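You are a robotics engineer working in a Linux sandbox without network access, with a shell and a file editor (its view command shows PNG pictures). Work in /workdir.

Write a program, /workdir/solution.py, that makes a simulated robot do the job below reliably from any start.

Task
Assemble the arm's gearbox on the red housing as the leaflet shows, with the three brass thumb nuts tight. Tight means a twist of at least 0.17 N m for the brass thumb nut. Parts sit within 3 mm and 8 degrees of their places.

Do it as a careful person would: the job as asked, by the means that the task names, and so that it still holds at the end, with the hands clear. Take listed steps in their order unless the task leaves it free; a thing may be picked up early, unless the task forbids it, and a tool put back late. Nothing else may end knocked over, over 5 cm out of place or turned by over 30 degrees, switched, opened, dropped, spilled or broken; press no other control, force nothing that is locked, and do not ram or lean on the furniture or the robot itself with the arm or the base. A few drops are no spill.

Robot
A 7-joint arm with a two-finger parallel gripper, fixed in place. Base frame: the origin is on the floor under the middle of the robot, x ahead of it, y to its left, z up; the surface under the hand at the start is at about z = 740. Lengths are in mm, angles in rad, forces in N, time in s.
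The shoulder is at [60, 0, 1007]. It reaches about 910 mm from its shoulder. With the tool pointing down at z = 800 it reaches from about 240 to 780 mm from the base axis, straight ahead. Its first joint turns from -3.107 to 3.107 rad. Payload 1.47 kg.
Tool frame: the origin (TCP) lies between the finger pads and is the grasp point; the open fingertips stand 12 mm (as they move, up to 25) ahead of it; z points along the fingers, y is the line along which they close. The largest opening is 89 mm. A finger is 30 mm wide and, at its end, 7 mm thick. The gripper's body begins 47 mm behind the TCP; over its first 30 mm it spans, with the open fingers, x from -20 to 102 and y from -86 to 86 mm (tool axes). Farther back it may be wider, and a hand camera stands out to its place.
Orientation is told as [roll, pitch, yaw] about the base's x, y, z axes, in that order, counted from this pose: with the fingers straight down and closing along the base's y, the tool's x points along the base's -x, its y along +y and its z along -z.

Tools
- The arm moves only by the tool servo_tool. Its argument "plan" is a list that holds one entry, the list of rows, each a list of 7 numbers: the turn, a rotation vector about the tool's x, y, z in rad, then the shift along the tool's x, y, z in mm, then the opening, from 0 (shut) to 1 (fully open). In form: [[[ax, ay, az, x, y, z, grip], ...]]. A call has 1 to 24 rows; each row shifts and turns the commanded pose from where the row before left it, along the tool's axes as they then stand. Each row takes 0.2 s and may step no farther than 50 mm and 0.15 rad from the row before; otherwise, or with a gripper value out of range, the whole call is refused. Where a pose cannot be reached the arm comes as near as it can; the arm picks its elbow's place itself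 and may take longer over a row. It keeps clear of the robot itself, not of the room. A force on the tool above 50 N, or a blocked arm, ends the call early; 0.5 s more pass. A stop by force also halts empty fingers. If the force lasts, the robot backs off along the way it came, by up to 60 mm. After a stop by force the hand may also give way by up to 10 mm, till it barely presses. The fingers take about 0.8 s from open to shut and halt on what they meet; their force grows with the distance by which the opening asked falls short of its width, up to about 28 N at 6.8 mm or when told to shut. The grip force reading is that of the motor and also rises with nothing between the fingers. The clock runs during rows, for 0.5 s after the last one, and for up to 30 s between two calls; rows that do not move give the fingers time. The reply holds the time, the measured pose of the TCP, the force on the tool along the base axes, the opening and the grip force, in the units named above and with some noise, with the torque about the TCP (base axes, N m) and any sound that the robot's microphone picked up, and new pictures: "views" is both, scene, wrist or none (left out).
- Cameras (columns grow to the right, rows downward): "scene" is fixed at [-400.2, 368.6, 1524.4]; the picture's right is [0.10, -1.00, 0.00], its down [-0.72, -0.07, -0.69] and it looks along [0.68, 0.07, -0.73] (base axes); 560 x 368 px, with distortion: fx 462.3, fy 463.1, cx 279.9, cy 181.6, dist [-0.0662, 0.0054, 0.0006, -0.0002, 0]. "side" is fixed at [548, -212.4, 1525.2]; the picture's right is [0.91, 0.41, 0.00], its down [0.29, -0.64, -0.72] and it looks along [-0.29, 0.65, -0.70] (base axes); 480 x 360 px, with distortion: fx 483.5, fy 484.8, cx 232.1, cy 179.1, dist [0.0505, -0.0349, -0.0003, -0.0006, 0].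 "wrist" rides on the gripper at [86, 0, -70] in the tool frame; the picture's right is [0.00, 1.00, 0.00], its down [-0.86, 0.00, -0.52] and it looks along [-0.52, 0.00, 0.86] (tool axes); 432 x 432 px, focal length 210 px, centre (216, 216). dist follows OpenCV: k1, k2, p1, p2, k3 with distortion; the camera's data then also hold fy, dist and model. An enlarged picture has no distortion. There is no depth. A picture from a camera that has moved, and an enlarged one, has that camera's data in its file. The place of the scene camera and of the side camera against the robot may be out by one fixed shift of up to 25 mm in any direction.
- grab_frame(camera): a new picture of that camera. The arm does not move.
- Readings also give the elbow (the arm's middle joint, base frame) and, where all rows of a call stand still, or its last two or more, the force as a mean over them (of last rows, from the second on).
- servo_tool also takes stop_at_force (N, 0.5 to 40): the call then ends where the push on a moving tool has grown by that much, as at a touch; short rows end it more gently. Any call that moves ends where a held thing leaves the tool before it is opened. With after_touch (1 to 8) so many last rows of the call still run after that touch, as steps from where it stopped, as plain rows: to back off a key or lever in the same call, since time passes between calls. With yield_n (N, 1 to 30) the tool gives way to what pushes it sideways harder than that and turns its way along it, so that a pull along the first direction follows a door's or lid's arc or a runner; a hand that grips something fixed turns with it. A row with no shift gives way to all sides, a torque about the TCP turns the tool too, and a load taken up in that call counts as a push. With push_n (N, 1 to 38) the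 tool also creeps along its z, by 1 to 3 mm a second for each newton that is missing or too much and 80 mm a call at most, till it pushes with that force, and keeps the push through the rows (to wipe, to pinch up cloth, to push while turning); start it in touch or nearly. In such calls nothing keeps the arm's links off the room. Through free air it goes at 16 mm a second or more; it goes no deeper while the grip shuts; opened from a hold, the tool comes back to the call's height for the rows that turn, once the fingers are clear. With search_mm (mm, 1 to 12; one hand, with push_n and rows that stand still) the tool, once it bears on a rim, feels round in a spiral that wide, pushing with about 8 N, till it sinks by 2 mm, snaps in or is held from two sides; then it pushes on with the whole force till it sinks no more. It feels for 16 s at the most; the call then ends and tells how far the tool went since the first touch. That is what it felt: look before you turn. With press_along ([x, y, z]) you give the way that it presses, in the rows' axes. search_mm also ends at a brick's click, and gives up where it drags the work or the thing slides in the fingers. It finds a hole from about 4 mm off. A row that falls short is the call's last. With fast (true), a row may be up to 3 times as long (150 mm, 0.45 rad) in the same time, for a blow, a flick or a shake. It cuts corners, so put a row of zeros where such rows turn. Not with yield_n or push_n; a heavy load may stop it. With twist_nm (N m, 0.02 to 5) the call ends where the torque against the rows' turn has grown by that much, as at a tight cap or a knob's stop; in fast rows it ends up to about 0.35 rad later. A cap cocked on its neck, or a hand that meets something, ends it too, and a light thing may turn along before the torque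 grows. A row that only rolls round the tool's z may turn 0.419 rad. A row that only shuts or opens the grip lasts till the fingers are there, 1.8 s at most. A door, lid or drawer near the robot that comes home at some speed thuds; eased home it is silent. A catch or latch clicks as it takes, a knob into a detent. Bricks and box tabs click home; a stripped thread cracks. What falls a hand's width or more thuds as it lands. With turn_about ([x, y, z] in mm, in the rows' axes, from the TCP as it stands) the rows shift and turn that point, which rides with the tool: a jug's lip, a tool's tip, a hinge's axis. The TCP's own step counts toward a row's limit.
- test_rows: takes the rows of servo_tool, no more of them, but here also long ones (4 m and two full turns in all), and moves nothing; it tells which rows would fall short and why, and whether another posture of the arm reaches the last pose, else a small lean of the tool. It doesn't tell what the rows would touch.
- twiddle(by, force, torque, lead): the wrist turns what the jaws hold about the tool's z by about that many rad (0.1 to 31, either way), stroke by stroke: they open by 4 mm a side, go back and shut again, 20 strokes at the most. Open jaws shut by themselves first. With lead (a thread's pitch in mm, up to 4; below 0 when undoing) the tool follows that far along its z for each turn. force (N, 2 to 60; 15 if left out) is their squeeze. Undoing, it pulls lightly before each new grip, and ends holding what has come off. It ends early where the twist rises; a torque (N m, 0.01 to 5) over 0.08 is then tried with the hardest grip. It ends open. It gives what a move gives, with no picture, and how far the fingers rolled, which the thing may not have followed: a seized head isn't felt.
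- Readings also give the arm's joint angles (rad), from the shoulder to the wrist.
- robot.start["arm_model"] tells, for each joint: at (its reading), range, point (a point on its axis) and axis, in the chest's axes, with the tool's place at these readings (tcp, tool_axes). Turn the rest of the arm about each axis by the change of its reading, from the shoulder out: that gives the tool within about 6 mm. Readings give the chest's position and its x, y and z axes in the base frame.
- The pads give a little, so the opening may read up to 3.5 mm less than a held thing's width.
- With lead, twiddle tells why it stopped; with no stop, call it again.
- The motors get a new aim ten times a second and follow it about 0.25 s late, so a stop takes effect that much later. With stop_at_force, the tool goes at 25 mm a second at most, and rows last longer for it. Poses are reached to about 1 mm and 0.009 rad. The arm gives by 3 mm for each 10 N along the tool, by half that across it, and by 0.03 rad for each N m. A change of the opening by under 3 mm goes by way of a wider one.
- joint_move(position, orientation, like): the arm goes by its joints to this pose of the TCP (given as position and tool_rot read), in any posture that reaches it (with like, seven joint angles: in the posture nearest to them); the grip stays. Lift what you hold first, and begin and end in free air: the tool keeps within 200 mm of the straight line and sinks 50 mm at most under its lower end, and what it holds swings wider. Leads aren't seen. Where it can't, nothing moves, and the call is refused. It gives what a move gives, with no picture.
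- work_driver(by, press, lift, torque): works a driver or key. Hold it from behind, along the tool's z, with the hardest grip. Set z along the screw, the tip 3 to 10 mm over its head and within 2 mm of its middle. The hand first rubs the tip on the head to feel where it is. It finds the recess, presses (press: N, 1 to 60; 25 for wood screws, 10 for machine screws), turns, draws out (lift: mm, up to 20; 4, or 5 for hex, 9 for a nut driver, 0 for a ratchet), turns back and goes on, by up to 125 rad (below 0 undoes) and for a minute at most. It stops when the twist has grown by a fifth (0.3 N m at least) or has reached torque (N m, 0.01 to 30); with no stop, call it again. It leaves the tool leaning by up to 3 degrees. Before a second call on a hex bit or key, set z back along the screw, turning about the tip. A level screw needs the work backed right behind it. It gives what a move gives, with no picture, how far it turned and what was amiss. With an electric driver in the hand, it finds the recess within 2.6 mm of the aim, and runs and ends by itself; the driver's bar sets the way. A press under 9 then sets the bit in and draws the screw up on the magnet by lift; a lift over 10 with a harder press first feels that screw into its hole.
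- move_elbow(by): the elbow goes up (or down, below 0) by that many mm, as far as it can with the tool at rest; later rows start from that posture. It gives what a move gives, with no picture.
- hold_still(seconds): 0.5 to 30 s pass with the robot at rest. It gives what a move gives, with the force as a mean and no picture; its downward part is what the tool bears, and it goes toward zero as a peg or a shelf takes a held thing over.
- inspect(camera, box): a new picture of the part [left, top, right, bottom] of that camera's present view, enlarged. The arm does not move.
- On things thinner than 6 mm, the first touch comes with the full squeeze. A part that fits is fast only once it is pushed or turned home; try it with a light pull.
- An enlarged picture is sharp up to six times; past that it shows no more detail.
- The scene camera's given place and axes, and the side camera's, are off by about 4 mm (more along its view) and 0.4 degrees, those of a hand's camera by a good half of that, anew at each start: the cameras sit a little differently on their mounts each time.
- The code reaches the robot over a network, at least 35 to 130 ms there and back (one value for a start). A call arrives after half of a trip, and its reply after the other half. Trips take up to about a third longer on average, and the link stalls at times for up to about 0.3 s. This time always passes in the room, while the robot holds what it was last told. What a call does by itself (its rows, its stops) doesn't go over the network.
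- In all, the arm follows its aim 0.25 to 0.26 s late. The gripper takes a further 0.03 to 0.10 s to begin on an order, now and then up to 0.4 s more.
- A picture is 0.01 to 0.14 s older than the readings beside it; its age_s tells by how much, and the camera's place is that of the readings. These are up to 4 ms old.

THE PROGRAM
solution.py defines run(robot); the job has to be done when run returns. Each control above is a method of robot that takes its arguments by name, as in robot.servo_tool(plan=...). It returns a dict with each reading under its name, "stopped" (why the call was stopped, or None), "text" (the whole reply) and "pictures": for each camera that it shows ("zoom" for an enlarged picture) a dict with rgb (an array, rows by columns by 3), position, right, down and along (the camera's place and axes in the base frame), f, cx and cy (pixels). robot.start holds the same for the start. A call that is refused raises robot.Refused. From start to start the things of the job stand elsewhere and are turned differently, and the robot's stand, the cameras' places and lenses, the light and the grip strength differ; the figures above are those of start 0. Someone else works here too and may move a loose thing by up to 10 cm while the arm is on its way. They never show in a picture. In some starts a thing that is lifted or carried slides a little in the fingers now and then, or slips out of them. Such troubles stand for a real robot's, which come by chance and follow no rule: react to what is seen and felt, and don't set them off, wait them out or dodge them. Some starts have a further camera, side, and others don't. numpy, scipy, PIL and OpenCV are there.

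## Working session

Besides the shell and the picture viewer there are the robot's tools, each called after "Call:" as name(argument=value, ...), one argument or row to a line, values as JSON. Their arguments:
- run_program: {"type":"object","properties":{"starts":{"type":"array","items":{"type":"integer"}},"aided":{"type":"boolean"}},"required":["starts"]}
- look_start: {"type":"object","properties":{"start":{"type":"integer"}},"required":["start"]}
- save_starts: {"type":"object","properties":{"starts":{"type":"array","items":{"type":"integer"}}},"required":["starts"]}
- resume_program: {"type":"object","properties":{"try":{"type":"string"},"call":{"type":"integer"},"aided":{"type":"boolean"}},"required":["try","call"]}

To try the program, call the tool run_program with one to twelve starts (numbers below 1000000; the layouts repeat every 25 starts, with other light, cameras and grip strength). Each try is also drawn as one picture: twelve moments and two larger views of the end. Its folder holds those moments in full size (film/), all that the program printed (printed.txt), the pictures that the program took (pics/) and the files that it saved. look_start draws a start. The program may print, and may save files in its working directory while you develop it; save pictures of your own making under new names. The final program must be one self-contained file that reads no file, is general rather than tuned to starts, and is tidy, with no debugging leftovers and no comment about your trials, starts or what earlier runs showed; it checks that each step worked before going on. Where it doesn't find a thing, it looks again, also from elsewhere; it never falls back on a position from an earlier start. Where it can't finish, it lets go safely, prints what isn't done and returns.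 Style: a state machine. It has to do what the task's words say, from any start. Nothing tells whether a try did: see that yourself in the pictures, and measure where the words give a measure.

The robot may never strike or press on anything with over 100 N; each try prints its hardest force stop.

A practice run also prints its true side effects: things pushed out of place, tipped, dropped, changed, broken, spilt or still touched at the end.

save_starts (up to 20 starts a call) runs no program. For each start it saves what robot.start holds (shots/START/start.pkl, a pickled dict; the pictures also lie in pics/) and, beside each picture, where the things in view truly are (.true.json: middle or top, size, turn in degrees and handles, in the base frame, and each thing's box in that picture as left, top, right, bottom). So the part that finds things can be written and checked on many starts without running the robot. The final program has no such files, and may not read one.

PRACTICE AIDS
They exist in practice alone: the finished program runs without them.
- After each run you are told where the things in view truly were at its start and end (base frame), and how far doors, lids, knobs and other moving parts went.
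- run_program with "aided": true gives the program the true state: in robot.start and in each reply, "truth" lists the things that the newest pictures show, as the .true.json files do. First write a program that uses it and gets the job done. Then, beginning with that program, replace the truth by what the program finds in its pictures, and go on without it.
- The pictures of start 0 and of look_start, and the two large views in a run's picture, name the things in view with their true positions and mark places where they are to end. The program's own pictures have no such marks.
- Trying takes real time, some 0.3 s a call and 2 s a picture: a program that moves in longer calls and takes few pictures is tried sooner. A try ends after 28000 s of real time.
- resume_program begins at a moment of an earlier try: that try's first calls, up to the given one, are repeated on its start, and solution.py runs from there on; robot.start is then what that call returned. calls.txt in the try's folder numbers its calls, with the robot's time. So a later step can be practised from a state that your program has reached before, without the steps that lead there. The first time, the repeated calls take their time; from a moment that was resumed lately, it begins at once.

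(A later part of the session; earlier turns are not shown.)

```bash
cd /workdir && sed -n 1,520p solution.py
```

```text
"""Assembles the joint gearbox on the red housing, in the leaflet's order.

The hand camera is calibrated on the housing and the table is surveyed. Each part is then
measured from close by, gripped, checked in the hand, eased into place under a force guard
and checked again in a picture. Lengths are in mm, angles in rad, forces in N.
"""
from collections import namedtuple
from copy import copy
from dataclasses import dataclass, replace
from functools import cache
from itertools import product

import cv2
import numpy as np
from scipy.ndimage import gaussian_filter1d
from scipy.optimize import least_squares
from scipy.spatial.transform import Rotation

TURN = 2 * np.pi
UP = np.array([0.0, 0.0, 1.0])

# The robot.
SHOULDER, SHOULDER_HEIGHT = np.array([60.0, 0.0]), 1007.0
FULL_OPENING = 89.0
ROLL_RANGE, SHORTEST_STRETCH, LONGEST_STRETCH = 2.9, 150.0, 641.0
CAMERA_PLACE = np.array([85.6, 0.0, -70.5])
CAMERA_AXES = Rotation.from_matrix([[0, -0.8561, -0.5168], [1, 0, 0], [0, -0.5168, 0.8561]]).as_matrix()
CAMERA_FOCAL, CAMERA_SIZE = 210.1, 432

# The housing. Heights count from the top of its red plate.
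TABLE_GUESS, PLATE_HEIGHT, PLATE_RADIUS, PLATE_THICKNESS = 740.0, 58.0, 70.0, 8.0
FOOT_HALF_SIDE, FOOT_HEIGHT, MOTOR_RADIUS = 55.0, 6.0, 38.0
PIN_CIRCLE, PIN_TOP, SHAFT_TOP = 46.0, 22.0, 24.0
STUD_CIRCLE, POST_TOP, STUD_TOP = 61.0, 23.0, 40.0
PIN_ANGLES = np.arange(7) * TURN / 7
STUD_ANGLES = np.radians([90.0, 210.0, 330.0])
ECCENTRICITY = 3.0

# The green mat's least and greatest shares of red, green and blue, against its green.
MAT_TONES = (0.6, 1.0, 0.77), (0.74, 1.0, 0.91)

# The leaflet stands behind the housing, on a card that leans back.
LEAFLET_HALF_WIDTH, LEAFLET_HEIGHT, LEAFLET_SLOPE = 210.0, 265.0, 0.364


class Setback(Exception):
    """A step did not go as planned; the job looks again and tries anew."""


class GiveUp(Exception):
    """The job cannot be finished."""


def wrap(angle, period=TURN):
    return (angle + period / 2) % period - period / 2


def unit(angle):
    return np.stack([np.cos(angle), np.sin(angle)], axis=-1)


def bearing_of(vector):
    return np.arctan2(vector[..., 1], vector[..., 0])


def length(vector):
    return np.linalg.norm(vector, axis=-1)


def normalised(vector):
    return vector / (length(vector)[..., None] + 1e-9)


def at_height(xy, z):
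    xy = np.asarray(xy, float)
    return np.concatenate([xy, np.broadcast_to(z, xy.shape[:-1])[..., None]], axis=-1)


def about_z(angle):
    c, s = np.cos(angle), np.sin(angle)
    return np.array([[c, -s, 0], [s, c, 0], [0, 0, 1.0]])


def azimuth(point):
    return bearing_of(np.asarray(point)[:2] - SHOULDER)


def tool_axes(heading, lean=0.0):
    """Tool axes with the camera side toward `heading`; `lean` points the fingers that way too."""
    c, s = np.cos(lean), np.sin(lean)
    return about_z(heading) @ np.array([[c, 0, s], [0, -1.0, 0], [s, 0, -c]])


def fingertip(opening):
    """How far the fingertips stand ahead of the TCP."""
    return float(np.interp(opening, [0, 27, 44, 65, 89], [25.0, 25.0, 23.7, 19.8, 12.0]))


class Pose(namedtuple("Pose", "place heading lean", defaults=[0.0])):
    """A pose of the TCP. The heading is not wrapped: it counts on as the wrist rolls."""

    @property
    def axes(self):
        return tool_axes(self.heading, self.lean)

    def shifted(self, step):
        return self._replace(place=self.place + step)

    def at(self, z):
        return self._replace(place=at_height(self.place[:2], z))

    def toward(self, goal, share):
        return Pose(*(here + share * (there - here) for here, there in zip(self, goal)))

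    def drawn_in(self, distance):
        return self.shifted(at_height(-distance * unit(azimuth(self.place)), 0.0))

    @property
    def stretch(self):
        """The distance from the shoulder to the wrist."""
        along = self.axes[:, 2]
        flange = self.place - 247 * along - at_height(SHOULDER, SHOULDER_HEIGHT)
        return np.hypot(flange @ along, length(np.cross(flange, along)) - 76)

    def reach_margin(self):
        """How much farther out or in the arm could go; negative where it cannot come."""
        if abs(self.heading - azimuth(self.place)) > ROLL_RANGE:
            return -1000.0
        return min(LONGEST_STRETCH - self.stretch, self.stretch - SHORTEST_STRETCH)


class Arm:
    """Moves the tool through absolute poses and keeps track of the commanded one."""

    def __init__(self, robot):
        self.robot = robot
        self.reading = robot.start
        self.grip = min(1.0, self.width / FULL_OPENING)
        self.holding = 0.0   # the opening that the held part gives
        self.resync()

    @property
    def place(self):
        return np.array(self.reading["position"], float)

    @property
    def axes(self):
        return Rotation.from_euler("xyz", self.reading["tool_rot"]).as_matrix() @ np.diag([-1.0, 1, -1])

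    @property
    def width(self):
        return self.reading["grip_width"]

    @property
    def force(self):
        return np.array(self.reading["wrist_force"], float)

    @property
    def pose(self):
        """The commanded pose."""
        x = self.aim_axes[:, 0]
        joints = self.reading["joint angles"]
        rough = azimuth(self.aim_place) - joints[6]
        return Pose(self.aim_place.copy(), rough + wrap(bearing_of(x) - rough), np.arcsin(x[2]))

    def resync(self, share=1.0):
        """Draws the believed command toward the measured pose."""
        if share == 1.0:
            self.aim_place, self.aim_axes = self.place, self.axes
            return
        self.aim_place = self.aim_place + share * (self.place - self.aim_place)
        error = Rotation.from_matrix(self.aim_axes.T @ self.axes).as_rotvec()
        self.aim_axes = self.aim_axes @ Rotation.from_rotvec(share * error).as_matrix()

    def call(self, tool, **arguments):
        reply = getattr(self.robot, tool)(**arguments)
        if "position" in reply:
            self.reading = reply
        return reply

    def _rows(self, poses, step):
        """Rows that lead through the poses, easing in and out on each leg."""
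        rows, here = [], self.pose
        for goal in poses:
            span = max(length(goal.place - here.place) / step,
                       np.hypot(goal.heading - here.heading, goal.lean - here.lean) / 0.13)
            count = max(1, int(np.ceil(span)))
            shares = np.ones(1) if span < 0.3 else np.r_[0.5, np.ones(count), 0.5]
            for share in np.cumsum(shares) / shares.sum():
                pose = here.toward(goal, share)
                turn = Rotation.from_matrix(self.aim_axes.T @ pose.axes).as_rotvec()
                turn *= min(1.0, 0.149 / max(length(turn), 1e-9))
                rows.append([*turn, *(self.aim_axes.T @ (pose.place - self.aim_place)), self.grip])
                self.aim_place = pose.place
                self.aim_axes = self.aim_axes @ Rotation.from_rotvec(turn).as_matrix()
            here = goal
        return rows

    def _still(self, count):
        return [[0, 0, 0, 0, 0, 0, self.grip]] * count

    def _send(self, rows, **options):
        """Sends the rows and returns why they were stopped, or None."""
        for first in range(0, len(rows), 24):
            plan = [[[float(value) for value in row] for row in rows[first:first + 24]]]
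            stopped = self.call("servo_tool", plan=plan, **options)["stopped"]
            if self.holding and ("left the tool" in (stopped or "") or self.width < self.holding - 3.5):
                self.holding = 0.0
                raise Setback("it slipped out of the fingers")
            if stopped:
                return stopped
        return None

    def move(self, *poses, step=45.0):
        """Goes through the poses in free air."""
        for way, tolerance in ((poses, 3), (poses[-1:], 6)):
            stopped = self._send(self._rows(way, step) + self._still(1))
            missed = length(self.place - self.aim_place)
            if stopped or missed > 15:
                break
            self.resync(0.25 if missed < 3 else 1.0)
            if missed < tolerance:
                return
        raise Setback(stopped or f"the hand ended {missed:.0f} mm from its aim")

    def feel(self, goal, force, step=4.0):
        """Goes toward a pose until something pushes back; tells whether something did."""
        start = self.aim_place
        stopped = self._send(self._rows([goal], step), stop_at_force=force)
        if stopped:
            way = (goal.place - start) / max(length(goal.place - start), 1e-9)
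            self.aim_place = start + way * ((self.place - start) @ way)
        return bool(stopped)

    def press(self, force, rows=5, **options):
        """Pushes along the fingers with a steady force."""
        self._send(self._still(rows), push_n=force, **options)
        self.resync()

    def ease_off(self):
        """Lifts the hand till what it holds has just come off its seat."""
        seat = self.place[2]
        for _ in range(5):
            if self.place[2] < seat + 0.7:
                self.feel(self.pose.shifted(1.5 * UP), 15, step=2)
        self.aim_place = at_height(self.aim_place[:2], self.place[2])

    def set_opening(self, width):
        self.grip, self.holding = float(np.clip(width / FULL_OPENING, 0, 1)), 0.0
        self._send(self._still(1))

    def shut(self):
        self.set_opening(0)
        self.holding = self.width

    def tidy_elbow(self):
        """Brings the elbow back over the arm's plane where it has wandered off."""
        joints = list(self.reading["joint angles"])
        if abs(joints[2]) < 0.6:
            return
        pose = self.pose
        like = [azimuth(pose.place), joints[1], 0.0, joints[3], 0.0, joints[5],
                azimuth(pose.place) - pose.heading]
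        try:
            self.call("joint_move", position=self.reading["position"],
                      orientation=self.reading["tool_rot"], like=[float(q) for q in like])
        except self.robot.Refused:
            return
        self.resync()


# ---------------------------------------------------------------- pictures

class View:
    """A picture with its lens and the camera's place."""

    def __init__(self, picture, place=None, axes=None):
        self.image = picture["rgb"].astype(np.float32)
        self.focal = np.array([picture["f"], picture.get("fy", picture["f"])])
        self.centre = np.array([picture["cx"], picture["cy"]]) - 0.5
        self.distortion = picture.get("dist", [0.0, 0.0])[:2]
        self.tool_place, self.tool_axes = place, axes
        self.eye = np.array(picture["position"], float)
        self.axes = np.array([picture["right"], picture["down"], picture["along"]], float).T

    def mounted(self, mount):
        """Places a hand camera's view from the tool's pose and the mount's six errors."""
        self.eye, self.axes = camera_pose(self.tool_place, self.tool_axes, mount)
        return self

    def balanced(self, gains):
        """Takes out a colour cast. A channel that was at its limit stays as bright as the others."""
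        scaled = self.image * np.float32(gains)
        glare = np.clip((self.image - 200) / 52, 0, 1) * np.minimum(scaled.max(axis=-1, keepdims=True), self.image)
        self.image = np.clip(scaled, glare, 255)
        return self

    def pixels(self, points):
        local = (points - self.eye) @ self.axes
        flat = local[..., :2] / np.maximum(local[..., 2:], 1e-3)
        square = np.minimum((flat ** 2).sum(-1, keepdims=True), 2.0)
        k1, k2 = self.distortion
        return self.centre + self.focal * flat * (1 + k1 * square + k2 * square ** 2)

    def on_level(self, pixels, z):
        """Where the rays through these pixels meet the level z."""
        rays = at_height((pixels - self.centre) / self.focal, 1.0) @ self.axes.T
        return (self.eye + rays * ((z - self.eye[2]) / rays[..., 2])[..., None])[..., :2]

    def colours(self, points):
        """The colours seen at points in space; nan outside the picture."""
        where = np.clip(self.pixels(points), -9, 9999).astype(np.float32)
        grid = where.reshape(-1, where.shape[-2], 2)
        found = cv2.remap(self.image, grid, None, cv2.INTER_LINEAR, borderValue=(np.nan,) * 3)
        return found.reshape(points.shape)

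    def plan(self, middle, half, z, step):
        """The level z seen from straight above: the grid's places and their colours."""
        line = np.arange(-round(half / step), round(half / step) + 1) * step
        grid = np.stack(np.meshgrid(middle[0] + line, middle[1] + line), axis=-1)
        return grid, self.colours(at_height(grid, z))

    def edges(self, points, normals, reach, feature=None):
        """Along each normal, the place where the feature falls (or the colour changes) most
        steeply, and how steeply."""
        line, step = np.linspace(-reach, reach, 41, retstep=True)
        profile = self.colours(points[:, None] + line[:, None] * normals[:, None])
        values = feature(profile) if feature else np.sqrt(profile + 10) / 5
        slope = gaussian_filter1d(values, max(1.0, 0.12 / step), axis=1, order=1) / step
        fall = np.nan_to_num(-slope if feature else length(slope))
        best = np.clip(fall.argmax(axis=1), 1, 39)
        before, peak, after = (fall[np.arange(len(best)), best + k] for k in (-1, 0, 1))
        fine = np.clip(0.5 * (before - after) / np.minimum(before - 2 * peak + after, -1e-9), -1, 1)
        return line[best] + step * fine, np.where(np.isfinite(profile).all(axis=(1, 2)), peak, 0.0)


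def camera_pose(tool_place, axes, mount):
    return (tool_place + axes @ (CAMERA_PLACE + mount[:3]),
            axes @ CAMERA_AXES @ Rotation.from_rotvec(mount[3:]).as_matrix())


def redness(colour):
    r, g, b = np.moveaxis(colour, -1, 0)
    return np.clip((r - 1.4 * g - 0.6 * np.abs(g - b)) / (r + 25), 0, 1)


def greenness(colour):
    r, g, b = np.moveaxis(colour, -1, 0)
    return np.minimum(g - r, 2.5 * (g - b)) / (g + 15)


def greyness(colour):
    return colour.min(axis=-1) / (colour.max(axis=-1) + 10)


def steel_on_red(colour):
    return np.clip((colour[..., 1] / (colour[..., 0] + 8) - 0.4) / 0.3, 0, 1)


def ring(radius, z, count=60, middle=(0.0, 0.0)):
    """Points of a level circle and their outward normals."""
    way = unit(np.arange(count) * TURN / count)
    return at_height(middle + radius * way, z), at_height(way, 0.0)


def contrast(view, points, normals, width):
    """How much the colour changes across each edge, from 0 to 1."""
    sides = [np.log(view.colours(points + sign * width * normals) + 25) for sign in (1, -1)]
    change = np.nan_to_num(length(sides[0] - sides[1]))
    return change / (change + 0.3)


def band_mean(values, inner, outer, step):
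    """The mean of a plan's values over an annulus round every place."""
    line = np.arange(-np.ceil(outer / step), np.ceil(outer / step) + 1) * step
    distance = np.hypot(*np.meshgrid(line, line))
    kernel = ((distance >= inner) & (distance <= outer)).astype(np.float32)
    return cv2.filter2D(np.nan_to_num(values).astype(np.float32), -1, kernel / kernel.sum(),
                        borderType=cv2.BORDER_CONSTANT)


# ---------------------------------------------------------------- the housing

@dataclass
class Housing:
    middle: np.ndarray
    top: float
    angle: float = 0.0

    @property
    def table(self):
        return self.top - PLATE_HEIGHT

    @property
    def pins(self):
        return self.middle + PIN_CIRCLE * unit(self.angle + PIN_ANGLES)

    @property
    def studs(self):
        return self.middle + STUD_CIRCLE * unit(self.angle + STUD_ANGLES)

    def hides(self, eye, point, margin=-3.0):
        """Whether the plate, or what stands on it, lies between the eye and a point below it."""
        levels = self.top + np.array([[-PLATE_THICKNESS], [15.0], [30.0]])
        shares = (levels - point[2]) / (eye[2] - point[2])
        return length((point + shares * (eye - point))[:, :2] - self.middle).min() < PLATE_RADIUS + margin


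def spot_plate(view, around, half):
    """The likeliest place of the red plate in a view, and how well it fits (up to 1)."""
    grid, colour = view.plan(around, half, TABLE_GUESS + PLATE_HEIGHT, 3.0)
    red = (np.nan_to_num(redness(colour)) > 0.25).astype(np.float32)
    score = band_mean(red, 0, PLATE_RADIUS, 3.0) - band_mean(red, PLATE_RADIUS + 3, PLATE_RADIUS + 25, 3.0)
    best = np.unravel_index(score.argmax(), score.shape)
    return grid[best], float(score[best])


def rim_pixels(view, housing, reach):
    """Pixels on the plate's upper edge, where that edge is its outline."""
    points, normals = ring(PLATE_RADIUS, housing.top, 90, housing.middle)
    shift, strength = view.edges(points, normals, reach, lambda c: c[..., 0] - c[..., 1])
    good = (((points - view.eye) * normals).sum(axis=1) > 5) & (strength > 0.3 * np.percentile(strength, 70))
    return view.pixels(points + shift[:, None] * normals)[good & (strength > 5)]


def pin_pixel(view, place, z):
    """The pixel in the middle of a pin's bright end, or None where it is not seen alone."""
    for _ in range(3):
        grid, colour = view.plan(place, 4.6, z, 0.2)
        weight = steel_on_red(colour) * (length(grid - place) < 4.6)
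        area = weight.sum() * 0.04
        if not area > 5:
            return None
        place = (grid * weight[..., None]).sum(axis=(0, 1)) / weight.sum()
    return view.pixels(at_height(place, z)) if 18 < area < 38 else None


def housing_angle(views, housing):
    """The housing's turn, from the seven pins and then from the three studs."""
    def seen(angles, radius, z, feature):
        points = at_height(housing.middle + radius * unit(angles), housing.top + z)
        return sum(np.nan_to_num(feature(view.colours(points))).sum(axis=1) for view in views)

    trials = np.radians(np.arange(0, 360 / 7, 0.25))
    score = sum(seen(trials[:, None] + PIN_ANGLES, PIN_CIRCLE + d, PIN_TOP - 1, steel_on_red) for d in (-2, 0, 2))
    trials = trials[gaussian_filter1d(score, 6, mode="wrap").argmax()] + PIN_ANGLES
    score = sum(seen(trials[:, None] + STUD_ANGLES, STUD_CIRCLE, z, greyness) for z in range(26, 41, 2))
    return trials[score.argmax()]


def calibrate(views, housing):
    """Fits the housing's pose and the camera's mount to several views of the bare housing."""
    def model(x):
        return Housing(x[:2], x[2], x[3]), x[4:]

    def misfit(x):
        housing, mount = model(x)
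        errors = [mount[:3] / 30, mount[3:] / 0.1, [(housing.table - TABLE_GUESS) / 10]]
        for view, rim, pins in observed:
            view.mounted(mount)
            errors.append(0.5 * (length(view.on_level(rim, housing.top) - housing.middle) - PLATE_RADIUS + 0.2))
            errors += [view.on_level(pixel, housing.top + PIN_TOP - 1) - housing.pins[k] for k, pixel in pins]
        return np.concatenate(errors)

    x = np.r_[housing.middle, housing.top, np.zeros(7)]
    for stage, reach in enumerate((10, 4, 2, 1.5)):
        housing, mount = model(x)
        views = [view.mounted(mount) for view in views]
        if stage == 2:
            x[3] = housing.angle = housing_angle(views, housing)
        observed = []
        for view in views:
            pins = [(k, pin_pixel(view, pin, housing.top + PIN_TOP - 1))
                    for k, pin in enumerate(housing.pins) if stage >= 2]
            observed.append((view, rim_pixels(view, housing, reach), [p for p in pins if p[1] is not None]))
        fit = least_squares(misfit, x, loss="soft_l1", f_scale=0.2, x_scale=[1, 1, 1, 0.01, 1, 1, 1, 0.01, 0.01, 0.01])
        x = fit.x
    pins_seen = sum(len(pins) for _, _, pins in observed)
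    if pins_seen < 3 * len(views) or np.median(np.abs(fit.fun)) > 0.25:
        raise Setback("the pictures do not fit the housing")
    return model(x)


def edge_facing(view, middle, facing, start, end):
    """Improves a guess of the direction in which a short straight edge faces. The edge is sought
    from a bright face at `start` toward `end`, both counted from the middle."""
    along, across = np.linspace(start, end, 200), np.linspace(-1.7, 1.7, 24)
    for _ in range(2):
        grid = along[:, None] * unit(facing) + across[:, None, None] * unit(facing + TURN / 4)
        shade = np.nan_to_num(view.colours(middle + at_height(grid, 0.0))[..., 1])
        edge = along[(shade < 0.35 * np.median(shade[:, :40]) + 0.65 * shade.min(axis=1).mean()).argmax(axis=1)]
        line = np.polyfit(across, edge, 1)
        if np.std(edge - np.polyval(line, across)) < 0.25:
            facing = facing - np.arctan(line[0])
    return facing


def shaft_flat(view, housing):
    """The direction in which the flat of the drive shaft faces."""
    points, normals = ring(3.6, housing.top + SHAFT_TOP - 0.7, 120, housing.middle)
    shift, _ = view.edges(points, normals, 1.8, steel_on_red)
    outline = points[:, :2] + shift[:, None] * normals[:, :2] - housing.middle

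    def misfit(x):
        local = outline - x[:2]
        return np.maximum(length(local) - 4.0, local @ unit(x[2]) - 3.0) - x[3]

    fits = [least_squares(misfit, [0, 0, angle, 0], loss="soft_l1", f_scale=0.05)
            for angle in np.arange(8) * TURN / 8]
    best = min(fits, key=lambda fit: fit.cost)
    if np.abs(best.fun).mean() > 0.2:
        raise Setback("the shaft's flat is not clear")
    return edge_facing(view, at_height(housing.middle, housing.top + SHAFT_TOP), best.x[2], 0.5, 4.5)


def colour_gains(view, housing):
    """The gains that bring the mat round the housing into the range of its proper colour."""
    grid, colour = view.plan(housing.middle, 140, housing.table, 3.0)
    mat = colour[np.abs(length(grid - housing.middle) - 115) < 25] + 1
    tone = np.nanmedian(mat / mat[:, 1:2], axis=0)
```

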